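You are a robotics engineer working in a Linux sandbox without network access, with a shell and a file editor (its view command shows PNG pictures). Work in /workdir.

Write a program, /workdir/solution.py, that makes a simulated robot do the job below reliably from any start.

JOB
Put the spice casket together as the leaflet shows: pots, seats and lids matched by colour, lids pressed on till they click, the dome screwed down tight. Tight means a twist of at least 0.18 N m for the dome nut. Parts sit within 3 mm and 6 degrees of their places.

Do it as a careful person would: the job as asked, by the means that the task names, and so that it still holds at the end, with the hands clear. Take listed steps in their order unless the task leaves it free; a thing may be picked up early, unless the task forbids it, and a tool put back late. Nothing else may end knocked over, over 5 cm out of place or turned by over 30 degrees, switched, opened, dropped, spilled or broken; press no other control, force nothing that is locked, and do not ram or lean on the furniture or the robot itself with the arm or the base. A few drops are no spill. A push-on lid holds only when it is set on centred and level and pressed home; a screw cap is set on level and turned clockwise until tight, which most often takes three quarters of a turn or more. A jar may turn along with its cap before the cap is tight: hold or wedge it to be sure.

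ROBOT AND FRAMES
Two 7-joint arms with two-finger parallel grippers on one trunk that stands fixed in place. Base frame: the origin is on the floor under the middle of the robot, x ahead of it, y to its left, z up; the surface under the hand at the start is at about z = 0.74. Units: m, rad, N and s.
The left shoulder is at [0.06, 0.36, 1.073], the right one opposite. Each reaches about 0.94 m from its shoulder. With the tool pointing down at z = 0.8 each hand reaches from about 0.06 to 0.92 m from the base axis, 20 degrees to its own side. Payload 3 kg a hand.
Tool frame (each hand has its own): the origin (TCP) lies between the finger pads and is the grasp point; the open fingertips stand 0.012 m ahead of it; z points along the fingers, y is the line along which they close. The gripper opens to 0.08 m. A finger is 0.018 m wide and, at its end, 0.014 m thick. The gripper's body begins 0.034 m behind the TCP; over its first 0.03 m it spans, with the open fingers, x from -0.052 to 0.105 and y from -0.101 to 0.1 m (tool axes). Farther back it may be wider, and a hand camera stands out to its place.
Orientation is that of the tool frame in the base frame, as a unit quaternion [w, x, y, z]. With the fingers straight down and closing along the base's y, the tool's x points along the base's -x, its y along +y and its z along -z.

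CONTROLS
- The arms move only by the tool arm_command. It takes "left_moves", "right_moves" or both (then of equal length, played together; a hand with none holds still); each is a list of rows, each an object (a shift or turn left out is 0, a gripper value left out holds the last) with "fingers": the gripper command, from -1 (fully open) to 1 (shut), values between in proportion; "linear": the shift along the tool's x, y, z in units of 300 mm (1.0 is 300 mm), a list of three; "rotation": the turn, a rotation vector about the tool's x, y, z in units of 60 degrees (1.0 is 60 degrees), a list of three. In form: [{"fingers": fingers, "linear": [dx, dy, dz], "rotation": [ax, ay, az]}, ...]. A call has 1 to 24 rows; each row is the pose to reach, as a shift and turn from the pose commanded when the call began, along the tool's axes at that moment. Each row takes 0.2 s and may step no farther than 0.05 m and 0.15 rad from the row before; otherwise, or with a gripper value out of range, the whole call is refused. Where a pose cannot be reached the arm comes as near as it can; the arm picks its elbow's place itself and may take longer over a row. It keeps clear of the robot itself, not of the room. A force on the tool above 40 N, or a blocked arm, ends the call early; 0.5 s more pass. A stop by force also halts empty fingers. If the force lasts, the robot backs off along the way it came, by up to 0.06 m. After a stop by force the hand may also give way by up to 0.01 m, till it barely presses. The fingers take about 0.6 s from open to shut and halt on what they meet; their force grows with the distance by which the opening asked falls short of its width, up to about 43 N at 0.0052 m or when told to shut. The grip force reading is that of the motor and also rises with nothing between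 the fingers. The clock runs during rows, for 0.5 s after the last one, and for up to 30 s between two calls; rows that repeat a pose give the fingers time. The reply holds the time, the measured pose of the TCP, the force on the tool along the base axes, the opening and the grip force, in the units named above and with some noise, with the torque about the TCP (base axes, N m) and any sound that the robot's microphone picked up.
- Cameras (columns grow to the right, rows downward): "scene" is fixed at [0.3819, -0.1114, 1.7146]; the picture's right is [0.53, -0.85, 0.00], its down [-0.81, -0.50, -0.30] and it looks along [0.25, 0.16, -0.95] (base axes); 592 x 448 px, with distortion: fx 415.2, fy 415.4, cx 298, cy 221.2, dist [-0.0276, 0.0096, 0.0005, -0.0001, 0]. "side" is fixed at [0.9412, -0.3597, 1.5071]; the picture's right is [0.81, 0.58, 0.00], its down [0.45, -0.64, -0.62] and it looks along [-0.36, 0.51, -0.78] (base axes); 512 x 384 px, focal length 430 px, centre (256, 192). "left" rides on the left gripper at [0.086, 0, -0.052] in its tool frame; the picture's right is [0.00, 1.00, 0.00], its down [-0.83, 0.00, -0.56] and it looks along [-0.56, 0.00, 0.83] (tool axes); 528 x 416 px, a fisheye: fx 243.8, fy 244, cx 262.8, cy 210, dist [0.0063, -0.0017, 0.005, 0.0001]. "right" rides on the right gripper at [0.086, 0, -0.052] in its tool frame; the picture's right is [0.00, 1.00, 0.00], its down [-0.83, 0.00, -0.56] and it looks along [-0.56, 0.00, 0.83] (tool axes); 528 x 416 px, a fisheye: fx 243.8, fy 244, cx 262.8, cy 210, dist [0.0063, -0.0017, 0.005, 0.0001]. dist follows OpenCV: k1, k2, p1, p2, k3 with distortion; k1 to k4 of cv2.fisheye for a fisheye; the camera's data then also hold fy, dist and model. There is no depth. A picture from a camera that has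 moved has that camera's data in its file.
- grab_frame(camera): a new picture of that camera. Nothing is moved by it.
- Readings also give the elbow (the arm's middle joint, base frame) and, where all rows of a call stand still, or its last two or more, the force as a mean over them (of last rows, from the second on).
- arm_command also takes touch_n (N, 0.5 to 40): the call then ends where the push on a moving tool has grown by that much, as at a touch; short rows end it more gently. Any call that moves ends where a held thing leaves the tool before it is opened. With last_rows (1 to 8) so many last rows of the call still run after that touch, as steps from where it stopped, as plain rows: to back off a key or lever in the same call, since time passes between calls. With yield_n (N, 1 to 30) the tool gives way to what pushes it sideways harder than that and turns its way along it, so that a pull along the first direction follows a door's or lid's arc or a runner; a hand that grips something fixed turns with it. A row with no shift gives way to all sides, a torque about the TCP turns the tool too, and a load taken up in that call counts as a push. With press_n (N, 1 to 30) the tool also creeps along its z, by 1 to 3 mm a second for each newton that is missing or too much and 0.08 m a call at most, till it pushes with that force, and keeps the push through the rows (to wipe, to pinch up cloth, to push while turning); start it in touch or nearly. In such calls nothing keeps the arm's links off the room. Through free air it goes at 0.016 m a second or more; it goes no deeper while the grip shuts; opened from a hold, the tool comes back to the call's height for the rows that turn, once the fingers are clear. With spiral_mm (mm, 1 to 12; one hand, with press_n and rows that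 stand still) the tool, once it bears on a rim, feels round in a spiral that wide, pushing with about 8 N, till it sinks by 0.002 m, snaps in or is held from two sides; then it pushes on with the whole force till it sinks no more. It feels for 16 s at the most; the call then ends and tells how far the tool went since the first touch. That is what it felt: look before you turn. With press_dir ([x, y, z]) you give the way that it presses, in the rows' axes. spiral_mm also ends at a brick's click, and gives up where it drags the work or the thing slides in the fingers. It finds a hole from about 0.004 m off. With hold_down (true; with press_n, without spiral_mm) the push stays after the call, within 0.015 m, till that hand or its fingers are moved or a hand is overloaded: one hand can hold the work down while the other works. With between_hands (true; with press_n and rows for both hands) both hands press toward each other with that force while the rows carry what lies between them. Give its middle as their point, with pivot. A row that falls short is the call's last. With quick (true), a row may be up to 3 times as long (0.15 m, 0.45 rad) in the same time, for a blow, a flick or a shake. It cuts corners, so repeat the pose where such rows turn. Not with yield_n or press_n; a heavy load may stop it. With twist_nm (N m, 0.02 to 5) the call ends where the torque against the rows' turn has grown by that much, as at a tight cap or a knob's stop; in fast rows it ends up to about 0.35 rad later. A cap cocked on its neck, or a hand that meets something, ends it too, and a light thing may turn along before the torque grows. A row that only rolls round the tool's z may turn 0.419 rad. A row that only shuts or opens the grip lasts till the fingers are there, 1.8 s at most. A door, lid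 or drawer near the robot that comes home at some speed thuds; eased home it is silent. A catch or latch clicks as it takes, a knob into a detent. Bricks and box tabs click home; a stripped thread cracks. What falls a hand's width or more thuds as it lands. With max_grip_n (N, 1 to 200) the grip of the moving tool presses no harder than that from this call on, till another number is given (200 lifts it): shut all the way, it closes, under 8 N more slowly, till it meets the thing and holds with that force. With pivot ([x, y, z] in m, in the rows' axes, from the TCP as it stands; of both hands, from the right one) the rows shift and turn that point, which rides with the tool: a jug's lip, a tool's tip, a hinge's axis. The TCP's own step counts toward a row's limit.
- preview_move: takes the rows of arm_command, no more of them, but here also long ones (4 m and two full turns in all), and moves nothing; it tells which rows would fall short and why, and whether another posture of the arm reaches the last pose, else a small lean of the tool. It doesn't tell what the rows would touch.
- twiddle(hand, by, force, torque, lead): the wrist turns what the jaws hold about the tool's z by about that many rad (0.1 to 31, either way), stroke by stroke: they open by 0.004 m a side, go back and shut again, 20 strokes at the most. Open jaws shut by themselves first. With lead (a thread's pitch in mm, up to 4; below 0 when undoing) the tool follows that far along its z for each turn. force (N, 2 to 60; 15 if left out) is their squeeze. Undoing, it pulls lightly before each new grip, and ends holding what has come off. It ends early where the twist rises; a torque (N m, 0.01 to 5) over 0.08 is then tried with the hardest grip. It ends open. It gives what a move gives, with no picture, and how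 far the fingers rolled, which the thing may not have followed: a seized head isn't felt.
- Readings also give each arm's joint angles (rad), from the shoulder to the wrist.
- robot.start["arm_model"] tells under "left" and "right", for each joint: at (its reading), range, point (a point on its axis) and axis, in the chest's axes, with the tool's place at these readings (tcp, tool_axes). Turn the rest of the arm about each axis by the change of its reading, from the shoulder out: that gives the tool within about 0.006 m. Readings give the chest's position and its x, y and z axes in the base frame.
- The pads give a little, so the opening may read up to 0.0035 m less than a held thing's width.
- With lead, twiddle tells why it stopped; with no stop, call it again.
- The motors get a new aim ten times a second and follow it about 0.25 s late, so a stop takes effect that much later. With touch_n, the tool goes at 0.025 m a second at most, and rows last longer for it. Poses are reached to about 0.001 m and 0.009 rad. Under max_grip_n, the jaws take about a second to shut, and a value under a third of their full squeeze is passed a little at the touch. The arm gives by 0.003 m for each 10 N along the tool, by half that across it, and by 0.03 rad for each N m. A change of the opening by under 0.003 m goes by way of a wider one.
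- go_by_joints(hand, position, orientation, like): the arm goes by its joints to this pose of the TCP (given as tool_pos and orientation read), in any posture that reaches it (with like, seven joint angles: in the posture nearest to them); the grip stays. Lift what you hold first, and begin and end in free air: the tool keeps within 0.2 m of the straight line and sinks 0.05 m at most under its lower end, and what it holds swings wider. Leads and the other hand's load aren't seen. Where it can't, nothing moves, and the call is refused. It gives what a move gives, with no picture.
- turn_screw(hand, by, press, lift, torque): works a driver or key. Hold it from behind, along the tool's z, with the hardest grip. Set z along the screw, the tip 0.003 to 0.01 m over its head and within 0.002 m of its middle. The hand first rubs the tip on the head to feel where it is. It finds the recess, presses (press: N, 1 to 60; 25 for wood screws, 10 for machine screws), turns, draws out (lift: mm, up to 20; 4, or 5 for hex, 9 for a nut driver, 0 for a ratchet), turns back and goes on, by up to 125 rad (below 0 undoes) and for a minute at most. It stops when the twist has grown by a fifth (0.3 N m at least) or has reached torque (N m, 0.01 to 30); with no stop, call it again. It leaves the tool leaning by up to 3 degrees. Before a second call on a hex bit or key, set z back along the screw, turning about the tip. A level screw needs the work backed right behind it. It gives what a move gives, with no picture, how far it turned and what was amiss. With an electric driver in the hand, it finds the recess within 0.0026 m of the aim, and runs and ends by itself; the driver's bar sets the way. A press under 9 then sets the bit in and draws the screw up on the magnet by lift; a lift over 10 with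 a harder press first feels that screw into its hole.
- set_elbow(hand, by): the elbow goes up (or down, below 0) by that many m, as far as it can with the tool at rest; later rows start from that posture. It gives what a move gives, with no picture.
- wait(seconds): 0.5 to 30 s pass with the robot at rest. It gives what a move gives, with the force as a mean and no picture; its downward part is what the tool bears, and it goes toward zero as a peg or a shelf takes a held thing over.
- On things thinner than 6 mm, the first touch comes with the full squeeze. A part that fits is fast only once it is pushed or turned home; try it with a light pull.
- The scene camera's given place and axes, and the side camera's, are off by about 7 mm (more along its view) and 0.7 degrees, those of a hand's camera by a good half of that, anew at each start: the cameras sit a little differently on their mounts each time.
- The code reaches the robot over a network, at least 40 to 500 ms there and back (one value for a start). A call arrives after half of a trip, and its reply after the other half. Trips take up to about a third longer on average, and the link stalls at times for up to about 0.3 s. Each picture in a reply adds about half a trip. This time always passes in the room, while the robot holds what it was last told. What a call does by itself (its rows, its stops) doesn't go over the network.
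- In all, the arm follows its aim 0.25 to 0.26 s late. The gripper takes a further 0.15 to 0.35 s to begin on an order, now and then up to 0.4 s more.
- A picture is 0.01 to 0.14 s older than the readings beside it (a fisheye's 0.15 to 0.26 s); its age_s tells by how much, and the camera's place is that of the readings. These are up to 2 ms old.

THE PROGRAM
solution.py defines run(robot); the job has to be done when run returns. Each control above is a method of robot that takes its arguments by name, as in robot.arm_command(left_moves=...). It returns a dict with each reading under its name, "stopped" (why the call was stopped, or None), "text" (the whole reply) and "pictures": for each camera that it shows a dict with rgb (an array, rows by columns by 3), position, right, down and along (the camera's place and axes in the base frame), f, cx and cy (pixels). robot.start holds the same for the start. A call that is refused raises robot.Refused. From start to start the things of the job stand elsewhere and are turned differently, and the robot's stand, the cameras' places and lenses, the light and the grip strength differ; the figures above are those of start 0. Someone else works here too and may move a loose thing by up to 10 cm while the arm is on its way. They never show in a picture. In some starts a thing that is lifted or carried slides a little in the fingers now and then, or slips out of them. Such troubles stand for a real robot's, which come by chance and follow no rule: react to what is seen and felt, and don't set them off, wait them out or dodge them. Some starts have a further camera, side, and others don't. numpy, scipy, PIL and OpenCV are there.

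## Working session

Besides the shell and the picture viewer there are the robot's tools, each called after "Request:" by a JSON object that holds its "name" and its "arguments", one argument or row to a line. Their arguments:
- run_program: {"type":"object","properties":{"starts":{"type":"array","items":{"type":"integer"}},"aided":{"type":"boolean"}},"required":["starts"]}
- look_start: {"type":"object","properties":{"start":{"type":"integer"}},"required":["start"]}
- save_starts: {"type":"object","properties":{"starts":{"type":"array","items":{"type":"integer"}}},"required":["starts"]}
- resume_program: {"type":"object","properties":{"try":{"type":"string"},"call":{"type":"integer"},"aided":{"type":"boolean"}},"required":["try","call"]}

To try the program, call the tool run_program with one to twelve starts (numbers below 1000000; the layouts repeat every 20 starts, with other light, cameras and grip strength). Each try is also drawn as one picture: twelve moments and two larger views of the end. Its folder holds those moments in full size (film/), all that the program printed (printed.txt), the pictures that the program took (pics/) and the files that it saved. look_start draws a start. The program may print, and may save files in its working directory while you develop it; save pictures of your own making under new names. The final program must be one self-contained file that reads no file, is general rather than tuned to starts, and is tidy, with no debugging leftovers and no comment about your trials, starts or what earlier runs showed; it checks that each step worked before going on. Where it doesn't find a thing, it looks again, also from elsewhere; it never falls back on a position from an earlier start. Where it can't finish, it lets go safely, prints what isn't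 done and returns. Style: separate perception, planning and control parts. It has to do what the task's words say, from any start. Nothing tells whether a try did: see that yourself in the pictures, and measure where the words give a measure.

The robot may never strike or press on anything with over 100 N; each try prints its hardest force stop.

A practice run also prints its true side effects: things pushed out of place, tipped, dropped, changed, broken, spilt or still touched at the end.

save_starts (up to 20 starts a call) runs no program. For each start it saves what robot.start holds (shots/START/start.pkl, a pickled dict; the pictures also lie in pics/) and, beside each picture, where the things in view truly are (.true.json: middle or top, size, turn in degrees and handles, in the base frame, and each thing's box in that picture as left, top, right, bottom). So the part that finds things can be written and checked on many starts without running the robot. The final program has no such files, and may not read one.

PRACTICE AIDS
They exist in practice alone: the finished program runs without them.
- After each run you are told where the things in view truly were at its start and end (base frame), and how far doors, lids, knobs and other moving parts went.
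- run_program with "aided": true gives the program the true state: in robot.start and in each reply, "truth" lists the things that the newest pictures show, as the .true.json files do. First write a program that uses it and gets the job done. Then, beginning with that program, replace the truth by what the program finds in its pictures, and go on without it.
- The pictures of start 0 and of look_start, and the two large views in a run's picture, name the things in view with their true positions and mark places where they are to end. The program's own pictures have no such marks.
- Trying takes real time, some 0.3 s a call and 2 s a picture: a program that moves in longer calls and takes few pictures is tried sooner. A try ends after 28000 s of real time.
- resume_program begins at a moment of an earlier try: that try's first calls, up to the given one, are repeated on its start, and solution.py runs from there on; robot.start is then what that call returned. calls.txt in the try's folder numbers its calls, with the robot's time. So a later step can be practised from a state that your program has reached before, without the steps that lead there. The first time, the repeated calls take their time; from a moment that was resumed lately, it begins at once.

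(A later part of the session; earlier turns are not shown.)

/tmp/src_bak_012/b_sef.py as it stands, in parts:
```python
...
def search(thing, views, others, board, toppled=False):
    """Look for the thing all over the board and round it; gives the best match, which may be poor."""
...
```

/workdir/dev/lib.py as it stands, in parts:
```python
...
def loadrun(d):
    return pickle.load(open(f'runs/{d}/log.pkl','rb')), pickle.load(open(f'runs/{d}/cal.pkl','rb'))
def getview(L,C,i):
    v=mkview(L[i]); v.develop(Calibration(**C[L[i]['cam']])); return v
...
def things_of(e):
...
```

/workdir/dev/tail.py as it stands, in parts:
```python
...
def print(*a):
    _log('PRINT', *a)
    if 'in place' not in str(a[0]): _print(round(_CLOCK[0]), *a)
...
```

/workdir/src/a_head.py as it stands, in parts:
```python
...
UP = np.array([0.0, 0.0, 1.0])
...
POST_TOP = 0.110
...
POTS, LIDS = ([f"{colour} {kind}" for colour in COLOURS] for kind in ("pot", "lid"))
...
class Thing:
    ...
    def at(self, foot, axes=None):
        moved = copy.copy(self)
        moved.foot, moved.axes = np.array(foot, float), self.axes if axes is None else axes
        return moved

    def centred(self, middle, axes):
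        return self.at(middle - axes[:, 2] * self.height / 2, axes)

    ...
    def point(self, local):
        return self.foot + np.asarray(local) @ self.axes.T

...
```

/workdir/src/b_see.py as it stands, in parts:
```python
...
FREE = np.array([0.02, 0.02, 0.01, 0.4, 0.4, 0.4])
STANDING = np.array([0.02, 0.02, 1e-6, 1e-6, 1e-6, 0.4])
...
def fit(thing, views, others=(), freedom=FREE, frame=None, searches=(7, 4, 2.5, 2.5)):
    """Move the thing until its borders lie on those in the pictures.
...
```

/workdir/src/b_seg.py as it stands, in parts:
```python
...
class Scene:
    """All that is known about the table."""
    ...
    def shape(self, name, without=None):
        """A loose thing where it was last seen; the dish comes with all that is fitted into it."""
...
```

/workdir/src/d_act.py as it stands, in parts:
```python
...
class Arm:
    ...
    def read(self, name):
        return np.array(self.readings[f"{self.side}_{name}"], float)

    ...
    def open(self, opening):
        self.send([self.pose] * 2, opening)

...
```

```bash
cd /workdir; grep -v '^ *[0-9.]*   #' runs/021_start110/log.txt | tail -32 | cut -c1-220; echo; awk '$1>440 && $1<640' runs/021_start106/log.txt | cut -c1-260 | head -90
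```

```text
 477.3 HEIGHT 2.1
 477.3 HEIGHT 2.1
 484.1 SEE dish [634.5 151.5 806.2] tilt 0.0 sup 0.84 | err [-0.5  0.5 -0.8] true tilt 0 (#321)
 484.1 FITTED red lid [664.6 177.7 799.7] tilt 0.0 sup 0.87 | err [-0.4  0.7 -1.3] true tilt 0 (#321) off home [-0.2  0.1 -0. ]
 484.1 FITTED green lid [608.5 182.4 799.7] tilt 0.0 sup 0.89 | err [-1.5  0.4 -1.3] true tilt 0 (#321) off home [ 0.1  0.5 -0. ]
 484.1 FITTED white lid [660.5 120.8 799.7] tilt 0.0 sup 0.88 | err [-0.5 -0.2 -1.3] true tilt 0 (#321) off home [-0.  -0.4  0. ]
 484.1 FITTED blue lid [604.1 124.6 799.7] tilt 0.0 sup 0.87 | err [-0.9 -0.4 -1.3] true tilt 0 (#321) off home [-0.1 -0.9  0. ]
 484.1 PRINT blue lid: in place
 484.1 TAKE dome left cost 0.4 direct True pitch -0.00 z [  0.   0. -10.] cpu 65
 498.9 SEE dome [720.  342.3 796.1] tilt 0.0 sup 1.02 | err [0.  0.3 0.1] true tilt 0 (#329)
 508.2 GRIP dome [760.  156.4 923.1] tilt 0.1 sup 0.73 | err [ 0.   0.4 -0.9] true tilt 0 (#336) moved [-0. -0.  0.] [0. 0. 0.] foot [-1.2 -0.  86.8] pitch -0.0
 508.2 SEE dish [635.2 151.2 806.2] tilt 0.0 sup 0.77 | err [ 0.2  0.2 -0.8] true tilt 0 (#336)
 508.2 LOWER dome offset [-0.  0.  0.]
 516.5 HEIGHT 29.4
 517.7 HEIGHT 29.5
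 538.0 HEIGHT -0.8
 543.6 SEE dish [634.5 159.3 805.6] tilt 1.3 sup 0.84 | err [ 2.5  1.3 -1.4] true tilt 0 (#351)
 543.6 FITTED dome [634.5 159.4 805.6] tilt 1.3 sup 1.07 | err [ 1.5  0.4 -1.4] true tilt 0 (#351) off home [0.  0.1 0. ]
 543.6 PRINT dome: in place
 543.6 TAKE nut left cost 0.8 direct True pitch -0.00 z [ -0.  -0. -10.] cpu 67
 554.0 SEE nut [573.3 -74.9 754.8] tilt 0.0 sup 0.85 | err [ 0.3  0.1 -0.2] true tilt 0 (#359)
 563.9 PRINT trouble: the left arm was stopped: stopped in row 10 (left hand): the held thing left the tool; the commanded pose is now the measured one
 567.6 SEE nut [585.   -8.9 751.1] tilt 138.0 sup 0.71 | err [ 1.  -4.9 -1.9] true tilt 138 (#370)
 582.6 SEE nut [588.5   7.6 753.8] tilt 90.0 sup 0.73 | err [ 2.5 -1.4  1.8] true tilt 138 (#382)
 599.5 SEE nut [586.1   8.9 751.1] tilt 138.0 sup 0.76 | err [ 0.1 -0.1 -0.9] true tilt 138 (#394)
 616.8 SEE nut [588.9  10.1 753.8] tilt 90.0 sup 0.80 | err [2.9 1.1 1.8] true tilt 138 (#406)
 633.1 SEE nut [586.3   8.9 751.1] tilt 138.0 sup 0.77 | err [ 0.3 -0.1 -0.9] true tilt 138 (#418)
 650.2 SEE nut [586.6   9.1 751.5] tilt 138.0 sup 0.81 | err [ 0.6  0.1 -0.5] true tilt 138 (#430)
 650.2 PRINT stuck: out of reach: nut
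 667.5 SEE nut [586.3   8.9 751.1] tilt 138.0 sup 0.77 | err [ 0.3 -0.1 -0.9] true tilt 138 (#442)
 667.5 PRINT stuck: out of reach: nut
 674.2 PRINT not done: nut

 441.8   #309 r 7r [-0.5  2.5 60.7] [0 0 0]  -> [677.3  86.9 841.7] F [0.4, -0.5, -0.8] Tz -0.03 w 12.7 37.4 q [ 0.3 -0.3  1.   0.1] 
 442.8   #310 r 2r [-0.1  1.3 17.5] [0 0 0]  -> [677.3  87.8 823.9] F [1.1, 0.7, -0.4] Tz -0.01 w 12.7 37.1 q [ 0.3 -0.3  1.   0.1] 
 444.6   #311 r 6r [ 0.  -0.1 17. ] [0 0 0] {'touch_n': 4.0} -> [677.4  88.2 814.5] F [-0.3, 0.1, 0.9] Tz 0.01 w 12.7 36.9 q [ 0.3 -0.3  1.   0.1]  STOP the force on the tool changed by as much as was asked; the c
 444.6 HEIGHT 1.3
 444.6 HEIGHT 1.3
 444.6 HEIGHT 1.3
 446.6   #312 r 10r [ 0.  -0.1 14. ] [0 0 0] {'touch_n': 12.0} -> [677.8  88.5 813.4] F [0.0, 0.8, 0.7] Tz 0.01 w 12.7 36.9 q [ 0.3 -0.3  1.   0.1] heard: snap STOP the force on the tool changed by as much as was asked; the c
 447.9   #313 r 2r [0. 0. 0.] [0 0 0]  -> [677.7  88.  813.3] F [0.7, -1.0, 0.2] Tz 0.03 w 26.7 0.0 q [ 0.3 -0.3  1.   0.1] 
 448.9   #314 r 2r [ -0.1   0.2 -30. ] [0 0 0]  -> [676.4  87.6 843.3] F [0.1, 1.1, -1.1] Tz 0.01 w 26.7 0.1 q [ 0.3 -0.3  1.   0.1] 
 450.5   #316 r 4r [ -0.9  -5.7 -68.7] [0 0 0]  -> [681.4  84.  912.2] F [-0.8, 0.1, 0.6] Tz 0.02 w 26.7 0.2 q [ 0.3 -0.3  1.1  0.1] 
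 451.6   #318 picture 48
 451.6 SEE dish [647.3  61.1 806.2] tilt 0.0 sup 0.80 | err [ 0.3  0.1 -0.8] true tilt 0 (#318)
 451.6 FITTED green lid [674.7  32.  799.7] tilt 0.0 sup 0.84 | err [ 0.7 -0.  -1.3] true tilt 0 (#318) off home [ 0.4  0.4 -0. ]
 451.6 FITTED red lid [617.6  33.5 799.7] tilt 0.0 sup 0.87 | err [ 0.6  0.5 -1.3] true tilt 0 (#318) off home [-0.3 -0.6  0. ]
 451.6 FITTED white lid [620.4  90.8 799.7] tilt 0.0 sup 0.87 | err [ 0.4  0.8 -1.3] true tilt 0 (#318) off home [0.1 0.3 0. ]
 451.6 FITTED blue lid [677.5  87.9 799.7] tilt 0.0 sup 0.74 | err [ 0.5  0.9 -1.3] true tilt 0 (#318) off home [ 0.6 -0.2 -0. ]
 451.6 PRINT blue lid: in place
 451.6 TAKE dome left cost 0.4 direct True pitch -0.00 z [ -0.  -0. -10.] cpu 70
 457.6   #320 r 22r [ 566.  -314.  -172.1] [ 0  0 35]  -> [ 403.7 -501.1 1081.6] F [1.0, 0.1, -0.1] Tz 0.02 w 79.4 0.1 q [-0.1 -0.1  1.1 -0.3] 
 463.5   #322 l 24r [-211.8 -247.2  170.4] [  0   0 158]  -> [611.8 253.5 909.4] F [-0.5, 0.1, 0.3] Tz -0.01 w 41.8 0.1 q [ 0.1 -0.   0.7 -2.5] 
 464.5   #323 l 2r [ 3.7 13.1 16.1] [0 0 7]  -> [619.  242.9 893.2] F [0.0, -0.1, -0.1] Tz 0.02 w 41.8 0.0 q [ 0.1 -0.1  0.7 -2.6] 
 465.5   #325 picture 49
 465.5 SEE dome [620.3 242.7 796.1] tilt 0.0 sup 0.88 | err [0.3 0.7 0.1] true tilt 0 (#325)
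 467.0   #326 l 3r [ 1.   0.5 26.7] [0 0 0]  -> [620.2 242.1 865.9] F [-0.4, -0.6, 0.1] Tz -0.01 w 41.8 0.0 q [ 0.1 -0.1  0.6 -2.6] 
 468.8   #327 l 6r [ 0.3 -0.5 27.5] [0 0 0] {'touch_n': 5.0} -> [620.8 243.2 838. ] F [-0.3, -0.4, 0.2] Tz 0.02 w 41.8 0.0 q [ 0.1 -0.1  0.6 -2.6] 
 470.6   #328 l 2r [0. 0. 0.] [0 0 0] {'max_grip_n': 200.0} -> [620.7 243.5 838.1] F [-1.0, 0.4, -0.3] Tz 0.01 w 28.4 37.2 q [ 0.1 -0.1  0.6 -2.6] 
 475.4   #330 l 20r [-146.3  178.  -127.4] [0 0 2]  -> [525.9  34.4 965.9] F [0.6, 0.7, -3.1] Tz -0.01 w 28.4 36.4 q [ 0.3 -0.1  0.8 -2.2] 
 476.5   #332 picture 50
 476.5 GRIP dome [524.6  34.4 924.1] tilt 1.1 sup 0.76 | err [-0.4  0.4  0.1] true tilt 0 (#332) moved [-0.9 -0.  -0.3] [ 0.1 -1.1  0. ] foot [-2.1 -0.1 86.4] pitch 1.1
 476.5 SEE dish [647.3  61.2 806.2] tilt 0.0 sup 0.76 | err [ 0.3  0.2 -0.8] true tilt 0 (#332)
 476.5 LOWER dome offset [0. 0. 0.]
 480.5   #334 l 13r [124.7   1.   69. ] [0 1 0]  -> [647.6  59.8 896.9] F [-1.1, -0.5, -2.2] Tz 0.01 w 28.4 36.9 q [ 0.2 -0.2  0.8 -2.3] 
 481.4   #335 l 2r [ 0.1 -1.5 16. ] [0 0 0]  -> [647.7  61.9 880.7] F [0.7, 0.2, -1.9] Tz 0.0 w 28.4 36.8 q [ 0.2 -0.2  0.8 -2.3] 
 484.7   #336 l 14r [-0.8 -0.2 41. ] [0 0 0] {'touch_n': 4.0} -> [647.9  61.5 849. ] F [0.3, 0.3, -2.4] Tz 0.05 w 28.3 36.9 q [ 0.2 -0.2  0.7 -2.3]  STOP the force on the tool changed by as much as was asked; the c
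 484.7 HEIGHT 1.1
 484.7 HEIGHT 1.1
 484.7 HEIGHT 1.1
 486.0   #337 l 2r [0. 0. 0.] [0 0 0]  -> [647.8  62.4 849.1] F [0.4, -0.1, 0.3] Tz -0.05 w 42.3 0.1 q [ 0.2 -0.2  0.7 -2.3] 
 487.0   #338 l 2r [  0.6   0.1 -30. ] [0 0 0]  -> [647.3  62.1 878.3] F [0.2, -0.2, -0.4] Tz 0.0 w 42.3 0.1 q [ 0.2 -0.2  0.8 -2.3] 
 488.7   #340 l 5r [-42.    0.7 -72.7] [0 0 0]  -> [605.3  52.3 951. ] F [0.5, -0.6, 0.3] Tz -0.01 w 42.3 0.0 q [ 0.3 -0.1  0.9 -2.3] 
 489.7   #342 picture 51
 489.7 SEE dish [647.1  61.8 806.2] tilt 0.0 sup 0.87 | err [ 0.1  0.8 -0.8] true tilt 0 (#342)
 489.7 FITTED dome [647.1  62.  806.2] tilt 0.0 sup 1.09 | err [ 0.1  0.  -0.8] true tilt 0 (#342) off home [0.  0.2 0. ]
 489.7 PRINT dome: in place
 489.7 TAKE nut left cost 0.8 direct True pitch -0.00 z [ -0.  -0. -10.] cpu 73
 495.3   #344 l 17r [-189.4   74.5  104.2] [   1   -1 -100]  -> [438.3 -62.9 843.4] F [0.5, -0.7, -0.2] Tz -0.01 w 80.5 0.1 q [ 0.1 -0.1  0.6 -0.3] 
 496.3   #346 picture 52
 499.9   #348 l 12r [-9.9  1.5 32.7] [  0   0 -68]  -> [443.8 -71.5 810.3] F [-0.5, -0.3, 0.5] Tz 0.02 w 40.2 0.1 q [-0.1  0.1  0.5  0.8] 
 501.0   #350 picture 53
 501.0 SEE nut [443.6 -71.3 754.8] tilt 0.0 sup 0.86 | err [ 0.6  0.7 -0.2] true tilt 0 (#350)
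 503.5   #351 l 3r [ 0.3  0.1 26.9] [0 0 0]  -> [443.9 -71.6 784.1] F [0.4, -0.2, -0.2] Tz 0.02 w 40.2 0.0 q [-0.1  0.1  0.5  0.7] 
 505.3   #352 l 6r [ 0.2  0.3 28.5] [0 0 0] {'touch_n': 5.0} -> [444.7 -70.3 755. ] F [0.2, 1.1, -1.0] Tz -0.02 w 40.2 0.0 q [-0.1  0.1  0.4  0.7] 
 506.6   #353 l 2r [0. 0. 0.] [0 0 0] {'max_grip_n': 200.0} -> [444.6 -70.7 755.2] F [0.0, -0.6, 0.0] Tz 0.03 w 27.0 36.4 q [-0.1  0.2  0.4  0.7] 
 511.0   #355 l 18r [-207.1  132.9 -165.8] [0 0 2]  -> [650.8  60.8 920.1] F [-0.3, 0.4, -2.0] Tz -0.03 w 27.0 36.8 q [-0.2  0.1  0.9  0.4] 
 512.1   #357 picture 54
 512.1 GRIP nut [650.   60.5 920.2] tilt 0.5 sup 0.62 | err [ 1.  -0.5  2.2] true tilt 2 (#357) moved [-0.  0.  0.] [0. 0. 0.] foot [ 0.9  0.  15.6] pitch 0.0
 512.1 SEE dish [648.8  62.1 805.9] tilt 1.2 sup 0.82 | err [ 1.8  1.1 -1.1] true tilt 0 (#357)
 512.1 LOWER nut offset [ 0. -0.  0.]
 514.6   #359 l 4r [ 2.5  0.8 23.6] [-1 -1  0]  -> [649.7  61.5 896.8] F [0.1, 0.7, -1.0] Tz -0.01 w 27.0 36.6 q [-0.2  0.1  0.8  0.4] 
 515.5   #360 l 2r [ 1.2 -0.2 15.8] [0 0 0]  -> [646.9  61.7 881.6] F [0.5, 0.5, -1.5] Tz 0.01 w 27.0 37.4 q [-0.2  0.1  0.8  0.4] 
 516.5   #361 l 2r [-1.7 -0.2  0.6] [0 0 0]  -> [649.   61.6 880.9] F [-0.8, -0.2, -0.4] Tz 0.02 w 27.0 36.6 q [-0.2  0.1  0.8  0.4] 
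 517.8   #362 l 6r [ 0.3 -0.1 15.2] [0 0 0] {'touch_n': 4.0} -> [648.4  61.1 876.6] F [-0.4, -0.4, -0.7] Tz 0.0 w 27.0 37.1 q [-0.2  0.1  0.8  0.4]  STOP the force on the tool changed by as much as was asked; the c
 517.8 HEIGHT 10.6
 518.8   #363 l 4r [ 0.2 -0.1  9.2] [0 0 0] {'touch_n': 7.0} -> [648.5  61.1 876.6] F [0.8, 0.3, 0.9] Tz -0.01 w 27.0 37.2 q [-0.2  0.1  0.8  0.4]  STOP the force on the tool changed by as much as was asked; the c
 518.8 HEIGHT 10.6
 525.3   #364 l 2r [0. 0. 0.] [0 0 0] {'press_n': 8.0, 'spiral_mm': 4.0} -> [648.3  61.6 876.5] F [0.8, 0.1, -0.3] Tz 0.0 w 27.0 37.3 q [-0.2  0.1  0.8  0.4] the left tool went since the first touch: [-0.0002, 0.0004, 0.0] STOP it sank and bears again, or is h
 525.3 HEIGHT 10.5
 526.4   #365 l 8r [ -0.6   0.1 -21. ] [0 0 0] {'touch_n': 7.0} -> [646.7  61.2 876.8] F [-3.1, 0.4, -0.1] Tz -0.01 w 27.0 36.6 q [-0.2  0.1  0.8  0.4]  STOP the force on the tool changed by as much as was asked; the c
 527.6   #366 l 2r [0. 0. 0.] [0 0 0]  -> [648.1  60.6 876.8] F [-0.5, 0.4, -0.3] Tz 0.0 w 40.3 0.2 q [-0.2  0.1  0.8  0.4] 
 528.6   #367 l 2r [ -0.9   0.1 -30. ] [0 0 0]  -> [649.   61.2 906. ] F [-0.3, 0.2, -0.2] Tz 0.01 w 40.3 0.1 q [-0.2  0.1  0.8  0.4] 
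 528.6 PRINT trouble: the nut does not come free
 529.6   #369 picture 55
 529.6 FITTED nut [647.1  61.8 873.6] tilt 1.2 sup 0.71 | err [ 2.1  0.8 -0.4] true tilt 0 (#369) off home [-0.6  0.4  8. ]
 529.6 FITTED nut [647.1  61.8 873.6] tilt 1.2 sup 0.71 | err [ 2.1  0.8 -0.4] true tilt 0 (#369) off home [-0.6  0.4  8. ]
 529.6 SEE nut [647.1  61.8 873.6] tilt 1.2 sup 0.71 | err [ 2.1  0.8 -0.4] true tilt 0 (#369)
 529.6 TAKE nut left cost 0.9 direct True pitch -0.00 z [  0.2   0.1 -10. ] cpu 79
 534.5   #371 l 4r [  9.7   3.3 -55.9] [ 0  2 13]  -> [636.4  65.2 963.1] F [0.4, 0.2, 0.7] Tz -0.01 w 80.4 0.0 q [-0.2  0.1  0.9  0.2] 
 535.6   #373 picture 56
 539.5   #375 l 13r [-10.1  -1.4  33.8] [  0  -1 -73]  -> [645.9  60.3 928.8] F [-0.3, 0.3, 0.3] Tz -0.02 w 39.8 0.0 q [-0.3  0.2  0.9  1.4] 
 540.5   #377 picture 57
 540.5 FITTED nut [645.6  62.  873.6] tilt 1.2 sup 0.79 | err [ 0.6  1.  -0.4] true tilt 0 (#377) off home [-2.1  0.5  8. ]
 540.5 SEE nut [645.6  62.  873.6] tilt 1.2 sup 0.79 | err [ 0.6  1.  -0.4] true tilt 0 (#377)
 542.5   #378 l 3r [-0.4  1.9 26.6] [0 0 0]  -> [645.4  63.6 902. ] F [-0.2, -0.3, -0.1] Tz 0.01 w 39.8 0.0 q [-0.3  0.2  0.8  1.4] 
 543.5   #379 l 2r [ 1.8 -0.7 -0.4] [0 0 0]  -> [644.7  61.5 901.9] F [-0.4, -0.1, 0.3] Tz 0.03 w 39.8 0.0 q [-0.3  0.2  0.8  1.4] 
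 545.2   #380 l 6r [-0.3 -0.1 27.6] [0 0 0] {'touch_n': 5.0} -> [644.3  60.5 874.5] F [0.0, 0.4, -0.5] Tz 0.02 w 39.8 0.1 q [-0.3  0.2  0.8  1.3] 
 546.6   #381 l 2r [0. 0. 0.] [0 0 0] {'max_grip_n': 200.0} -> [644.5  60.8 874.4] F [0.9, 0.0, 0.6] Tz -0.01 w 27.2 37.4 q [-0.3  0.2  0.8  1.3] 
 551.2   #382 l 20r [-2.8  1.1 -0. ] [  0   0 138] {'twist_nm': 0.14, 'press_n': 4.0} -> [644.7  61.4 873.9] F [-0.4, -2.0, 3.6] Tz 0.0 w 27.2 36.8 q [ 0.1 -0.1  0.8 -0.9] 
 551.9   #383 l 1r [-0.  0. -1.] [0 0 0]  -> [644.7  61.5 873.9] F [0.9, -3.1, 1.2] Tz 0.02 w 27.2 37.0 q [ 0.1 -0.1  0.8 -0.9] 
 553.3   #384 l 2r [0. 0. 0.] [0 0 0]  -> [645.4  63.5 872.4] F [0.3, 0.5, 0.1] Tz -0.01 w 40.4 0.1 q [ 0.1 -0.1  0.8 -0.8] 
 554.2   #385 l 2r [-3.5 -0.8 -1.5] [1 0 0]  -> [645.1  60.2 873.5] F [0.2, -0.6, 0.3] Tz 0.01 w 40.4 0.0 q [ 0.1 -0.1  0.8 -0.9] 
```

View /workdir/runs/021_start110/film.png

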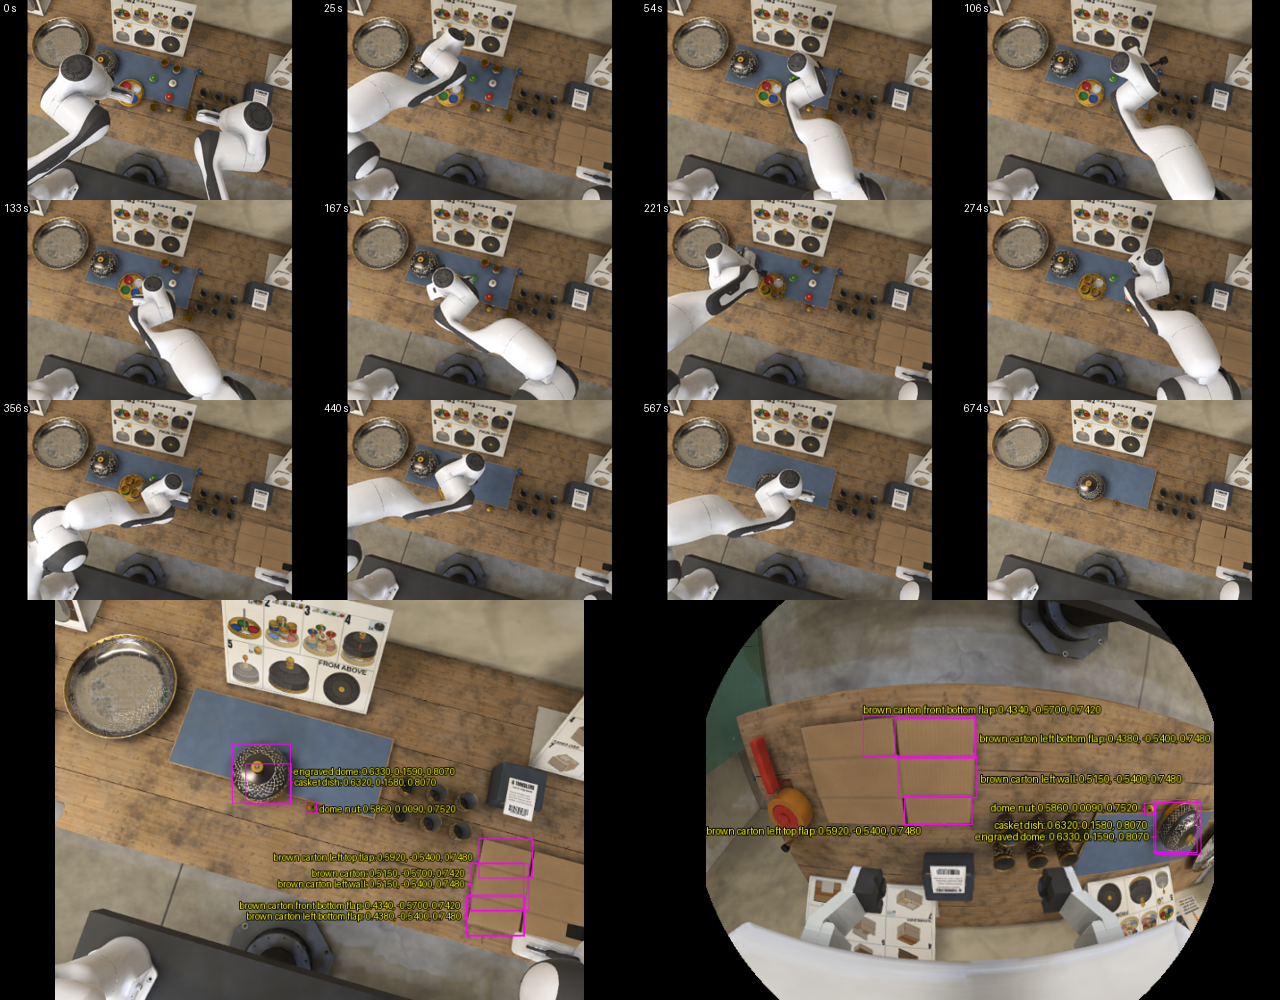

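```bash
cd /workdir && awk '$1>500 && $1<546' runs/021_start110/log.txt | cut -c1-330; cat dev/a2.py | head -30; grep -h "SEE dish" runs/021_start*/log.txt runs/018*/log.txt | grep -v "tilt 0.0 sup" | cut -c1-130 | head -50
```

```text
 500.3   #330 l 3r [ 0.4 -0.6 27.2] [0 0 0]  -> [720.4 342.5 867. ] F [0.3, 0.4, 0.4] Tz -0.01 w 42.9 0.1 q [ 0.4 -0.3  0.8  0.2] 
 502.1   #331 l 6r [ 0.4 -0.2 28.5] [0 0 0] {'touch_n': 5.0} -> [718.7 341.7 838.2] F [0.9, -0.2, -0.3] Tz 0.03 w 42.9 0.0 q [ 0.4 -0.4  0.8  0.3] 
 503.4   #332 l 2r [0. 0. 0.] [0 0 0] {'max_grip_n': 200.0} -> [718.8 342.  838.3] F [0.9, 1.7, 0.4] Tz -0.02 w 28.7 35.2 q [ 0.4 -0.4  0.8  0.3] 
 507.2   #334 l 15r [ -39.4 -183.8 -127.8] [ 0  0 -3]  -> [758.8 156.4 965.1] F [0.1, -0.3, -3.4] Tz 0.02 w 28.7 35.4 q [ 0.4 -0.3  1.1  0.5] 
 508.2   #336 picture 48
 508.2 GRIP dome [760.  156.4 923.1] tilt 0.1 sup 0.73 | err [ 0.   0.4 -0.9] true tilt 0 (#336) moved [-0. -0.  0.] [0. 0. 0.] foot [-1.2 -0.  86.8] pitch -0.0
 508.2 SEE dish [635.2 151.2 806.2] tilt 0.0 sup 0.77 | err [ 0.2  0.2 -0.8] true tilt 0 (#336)
 508.2 LOWER dome offset [-0.  0.  0.]
 512.3   #338 l 13r [124.9   1.3  67.9] [0 0 0]  -> [634.6 150.4 897.1] F [0.2, 0.1, -2.7] Tz -0.01 w 28.7 35.3 q [ 0.5 -0.3  0.8  0.6] 
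 513.2   #339 l 2r [ 0.6  0.7 15.7] [0 0 0]  -> [634.7 152.2 881.9] F [0.5, 1.2, -2.5] Tz -0.02 w 28.7 34.8 q [ 0.5 -0.3  0.7  0.6] 
 514.2   #340 l 2r [ 0.7 -1.   0.5] [0 0 0]  -> [634.8 151.3 880.7] F [-0.6, 0.2, -2.4] Tz 0.02 w 28.7 34.6 q [ 0.5 -0.3  0.7  0.6] 
 515.1   #341 l 2r [ 0.8 -0.1 -0.7] [0 0 0]  -> [632.3 152.  881.6] F [0.3, 0.0, -2.9] Tz -0.01 w 28.7 35.2 q [ 0.5 -0.3  0.7  0.6] 
 516.5   #342 l 14r [ 0.1  0.  41. ] [0 0 0] {'touch_n': 4.0} -> [632.1 151.5 877.8] F [1.2, 0.0, -1.3] Tz 0.0 w 28.7 35.6 q [ 0.5 -0.3  0.7  0.6]  STOP the force on the tool changed by as much as was asked; the c
 516.5 HEIGHT 29.4
 517.7   #343 l 12r [-0.1  0.1 35. ] [0 0 0] {'touch_n': 7.0} -> [632.  151.5 877.9] F [1.4, -0.5, -1.4] Tz 0.0 w 28.7 35.0 q [ 0.5 -0.3  0.7  0.6]  STOP the force on the tool changed by as much as was asked; the c
 517.7 HEIGHT 29.5
 537.2   #344 l 2r [0. 0. 0.] [0 0 0] {'press_n': 8.0, 'spiral_mm': 4.0} -> [631.7 159.  847.6] F [-6.2, -2.8, 6.7] Tz 0.02 w 28.7 34.8 q [ 0.4 -0.3  0.7  0.6] the left tool went since the first touch: [-0.0008, 0.0075, -0.0015]
 538.0   #345 l 1r [ 0.   0.  -2.3] [0 0 0]  -> [631.8 159.1 847.6] F [-4.3, -3.4, -0.6] Tz 0.0 w 28.7 34.9 q [ 0.4 -0.3  0.7  0.6] 
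 538.0 HEIGHT -0.8
 539.9   #346 l 2r [0. 0. 0.] [0 0 0]  -> [631.7 159.2 847.7] F [0.8, 0.2, 0.7] Tz -0.01 w 42.5 0.1 q [ 0.4 -0.3  0.7  0.6] 
 540.9   #347 l 2r [  0.3   0.  -30. ] [0 0 0]  -> [632.8 161.2 876.6] F [0.1, 0.2, -0.3] Tz 0.01 w 42.5 0.0 q [ 0.4 -0.3  0.7  0.6] 
 542.5   #349 l 5r [-43.1  -9.7 -74.4] [0 0 0]  -> [677.3 153.9 952. ] F [-0.2, 0.0, -0.1] Tz 0.0 w 42.5 0.0 q [ 0.5 -0.3  1.   0.5] 
 543.6   #351 picture 49
 543.6 SEE dish [634.5 159.3 805.6] tilt 1.3 sup 0.84 | err [ 2.5  1.3 -1.4] true tilt 0 (#351)
 543.6 FITTED dome [634.5 159.4 805.6] tilt 1.3 sup 1.07 | err [ 1.5  0.4 -1.4] true tilt 0 (#351) off home [0.  0.1 0. ]
 543.6 PRINT dome: in place
 543.6 TAKE nut left cost 0.8 direct True pitch -0.00 z [ -0.  -0. -10.] cpu 67
exec(open('/workdir/dev/lib.py').read())
def scene_at(L,C,i):
    T={}
    for e in L[:i+1]:
        if e['truth']: T.update(things_of(e))
    return T
def mkscene(L,C,i,name,fitted):
    V0=[getview(L,C,i) for i,e in enumerate(L) if e['tag']=='cal']; sc=Scene(find_board(V0)); T=scene_at(L,C,i)
    sc.fitted=fitted; sc.loose={n:t.centred(t.true_mid,t.axes) for n,t in T.items() if n!=name and n not in fitted}
    d=T['dish']; sc.loose['dish']=d
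    return sc,T
for d,name,fitted,sets in (('017_start88','green lid',POTS+['red lid'],[range(47,50),range(47,52),range(47,54),range(47,58)]),('017_start92','dome',POTS+LIDS,[range(101,104),range(101,106),range(101,108),range(101,112)])):
    L,C=loadrun(d)
    for I in sets:
        sc,T=mkscene(L,C,I[-1],name,fitted); V=[getview(L,C,i) for i in I]
        print('  hints',(stray_brass(V,sc.others(None),sc.board,3)[:,:2]*1000).round().tolist())
        t=time.process_time(); sc._search(name,V,False); sc._search(name,V,True); f=sc.loose.get(name)
        print(d,I,T[name].true_mid,T[name].true_tilt,f and ((f.middle-T[name].true_mid)*1000,np.degrees(f.tilt),f.support),round(time.process_time()-t,1))
 563.4 SEE dish [673.1 192.1 808.4] tilt 0.3 sup 0.83 | err [-0.9  0.1  1.4] true tilt 0 (#366)
 759.1 SEE dish [671.7 192.1 808. ] tilt 0.1 sup 0.77 | err [-1.3  0.1  1. ] true tilt 0 (#393)
 502.1 SEE dish [619.2  55.8 807.7] tilt 0.8 sup 0.89 | err [-0.8  0.8  0.7] true tilt 0 (#306)
 512.1 SEE dish [648.8  62.1 805.9] tilt 1.2 sup 0.82 | err [ 1.8  1.1 -1.1] true tilt 0 (#357)
 673.3 SEE dish [717.8 255.1 805.9] tilt 1.3 sup 0.88 | err [ 0.8  0.1 -1.1] true tilt 0 (#449)
 740.3 SEE dish [614.8 197.1 808.5] tilt 0.3 sup 0.78 | err [-2.2  0.1  1.5] true tilt 0 (#362)
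 543.6 SEE dish [634.5 159.3 805.6] tilt 1.3 sup 0.84 | err [ 2.5  1.3 -1.4] true tilt 0 (#351)
 548.4 SEE dish [663.  152.6 808.7] tilt 0.5 sup 0.80 | err [1.  1.6 1.7] true tilt 0 (#343)
 570.0 SEE dish [620.7 142.7 808.2] tilt 0.2 sup 0.89 | err [-0.3 -0.3  1.2] true tilt 0 (#358)
 803.3 SEE dish [719.  149.2 806.2] tilt 1.1 sup 0.84 | err [ 2.  -0.8 -0.8] true tilt 0 (#527)
 107.9 SEE dish [561.1 259.9 803.6] tilt 6.3 sup 0.89 | err [ 0.1 -0.1  0.6] true tilt 6 (#72)
 151.7 SEE dish [561.1 261.  803.4] tilt 6.3 sup 0.85 | err [0.1 1.  0.4] true tilt 6 (#80)
 627.5 SEE dish [672.  155.2 806.7] tilt 1.1 sup 0.83 | err [ 2.   1.2 -0.3] true tilt 0 (#393)
 871.7 SEE dish [543.8 164.6 806.8] tilt 1.5 sup 0.75 | err [-2.2  1.6 -0.2] true tilt 0 (#447)
```

```bash
cd /workdir && cat > dev/c3.py <<'EOF'
exec(open('/workdir/dev/lib.py').read())
import re
R=[]
for d in sorted(glob.glob('runs/021_*')+glob.glob('runs/018_*')+glob.glob('runs/017_*')):
    lines=open(d+'/log.txt').read().split('\n'); L,C=loadrun(d[5:]); pics=[]
    for k,l in enumerate(lines):
        m=re.search(r'picture (\d+)',l)
        if m: last=int(m.group(1))
        if 'GRIP nut' in l and 'SEE dish' in lines[k+1]: pics.append(last)
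    for i in pics:
        v=getview(L,C,i); T=things_of(L[i])
        if 'dish' not in T or 'nut' not in T: continue
        sc=Scene(None); sc.fitted=POTS+LIDS+['dome']; sc.loose={'dish':T['dish']}; th=sc.shape('dish'); true=th.foot.copy()
        held=[T['nut'].centred(T['nut'].true_mid,np.eye(3))]
        th=th.at(th.foot+[0.001,-0.001,0])
        fs=[fit(th,[v],held,fr) for fr in (STANDING,FREE,np.array([0.02,0.02,0.002,1e-6,1e-6,0.4]))]
        e=[np.r_[(f.point(UP*POST_TOP)-true-UP*POST_TOP)*1000,f.support] for f in fs]; R.append(e)
        print(d[5:],i,*[x.round(1)[:3].tolist()+[round(x[3],2)] for x in e],round(np.degrees(fs[1].tilt),1))
R=np.array(R); print('rms xy',np.sqrt((R[:,:,:2]**2).sum(-1).mean(0)),'max',np.linalg.norm(R[:,:,:2],axis=-1).max(0))
EOF
export OMP_NUM_THREADS=1; python dev/c3.py 2>&1 | sed 's/np.float64//g' | cut -c1-170
```

```text
017_start74 62 [0.1, -0.2, 0.0, (0.73)] [-0.3, -0.1, -0.6, (0.84)] [-1.2, -0.2, 1.6, (0.77)] 1.2
017_start83 76 [1.3, 0.1, 0.0, (0.82)] [0.9, 0.2, 0.5, (0.8)] [1.2, 0.1, 0.4, (0.79)] 0.3
017_start84 53 [-0.4, -1.0, 0.0, (0.87)] [-0.6, -1.4, 1.0, (0.88)] [-0.5, -1.2, 0.9, (0.88)] 0.2
017_start89 72 [-1.1, 0.1, 0.0, (0.85)] [-1.5, 0.1, 1.0, (0.86)] [-1.4, 0.1, 1.0, (0.87)] 0.1
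017_start90 66 [-0.2, 1.6, 0.0, (0.69)] [0.1, 1.2, -1.2, (0.73)] [-0.3, 1.6, 0.2, (0.7)] 0.8
017_start91 69 [-0.4, -0.2, 0.0, (0.74)] [-0.0, -0.1, -0.4, (0.78)] [-0.3, -0.2, -0.1, (0.73)] 0.3
018_start82 57 [-0.6, 1.3, 0.0, (0.75)] [0.2, 1.3, -1.7, (0.81)] [1.2, 1.5, -1.7, (0.71)] 0.7
018_start85 55 [-0.0, -0.1, 0.0, (0.8)] [-0.6, -0.2, 1.2, (0.87)] [-0.4, -0.3, 1.2, (0.86)] 0.3
018_start88 85 [1.7, -0.9, -0.0, (0.73)] [1.0, -0.7, -1.0, (0.82)] [2.1, -0.8, -0.4, (0.72)] 1.1
018_start93 85 [0.5, 0.5, 0.0, (0.87)] [-0.2, 0.5, 1.4, (0.84)] [-0.1, 0.5, 1.3, (0.82)] 0.1
018_start94 65 [1.6, 0.9, 0.0, (0.74)] [1.1, 0.7, -0.2, (0.83)] [1.1, 0.6, 0.8, (0.75)] 1.1
018_start96 95 [0.3, 0.1, 0.0, (0.79)] [0.1, 0.2, -0.6, (0.81)] [0.1, 0.0, 0.3, (0.77)] 0.8
018_start97 66 [0.6, 2.1, 0.0, (0.7)] [1.3, 1.2, -1.2, (0.69)] [1.2, 1.8, -0.4, (0.71)] 0.9
018_start98 63 [1.2, -0.0, 0.0, (0.9)] [1.3, -0.1, 0.6, (0.87)] [1.4, 0.0, 0.5, (0.88)] 0.2
021_start100 55 [-0.6, 0.5, 0.0, (0.8)] [-1.2, 0.0, 1.4, (0.82)] [-0.8, 0.2, 1.1, (0.83)] 0.3
021_start101 50 [0.6, 1.4, 0.0, (0.87)] [0.7, 1.3, 0.9, (0.89)] [0.6, 1.7, 0.9, (0.9)] 0.3
021_start102 56 [-1.0, -0.7, 0.0, (0.77)] [-0.9, -0.2, -0.8, (0.77)] [-1.0, -0.7, -0.1, (0.79)] 0.6
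021_start103 48 [-0.9, 0.5, 0.0, (0.81)] [-0.8, 0.5, 0.5, (0.79)] [-1.1, 0.4, 0.5, (0.79)] 0.3
021_start104 49 [-0.2, -1.8, 0.0, (0.64)] [0.8, -1.1, 2.1, (0.78)] [0.9, -0.6, 1.8, (0.76)] 0.9
021_start105 49 [-0.8, 0.4, 0.0, (0.87)] [-0.8, 0.4, 0.3, (0.86)] [-0.8, 0.4, 0.2, (0.86)] 0.0
021_start106 54 [0.6, 1.1, 0.0, (0.76)] [-0.0, 0.8, 0.2, (0.75)] [-0.2, 1.0, 1.0, (0.79)] 0.7
021_start107 67 [-0.4, -0.2, 0.0, (0.76)] [-0.3, -0.4, -1.2, (0.88)] [-1.8, -0.2, 2.0, (0.84)] 1.3
021_start108 74 [-0.4, 0.5, 0.0, (0.84)] [-0.4, 0.2, 0.5, (0.87)] [-0.5, 0.6, 0.7, (0.85)] 0.4
021_start109 48 [-1.1, 0.2, 0.0, (0.89)] [-1.0, 0.2, 0.4, (0.87)] [-1.2, 0.1, 0.4, (0.86)] 0.1
021_start99 49 [1.3, 0.8, 0.0, (0.73)] [0.6, 1.2, 1.6, (0.82)] [0.8, 1.7, 2.0, (0.79)] 0.6
rms xy [1.22 1.09 1.35] max [2.15 1.78 2.22]
```

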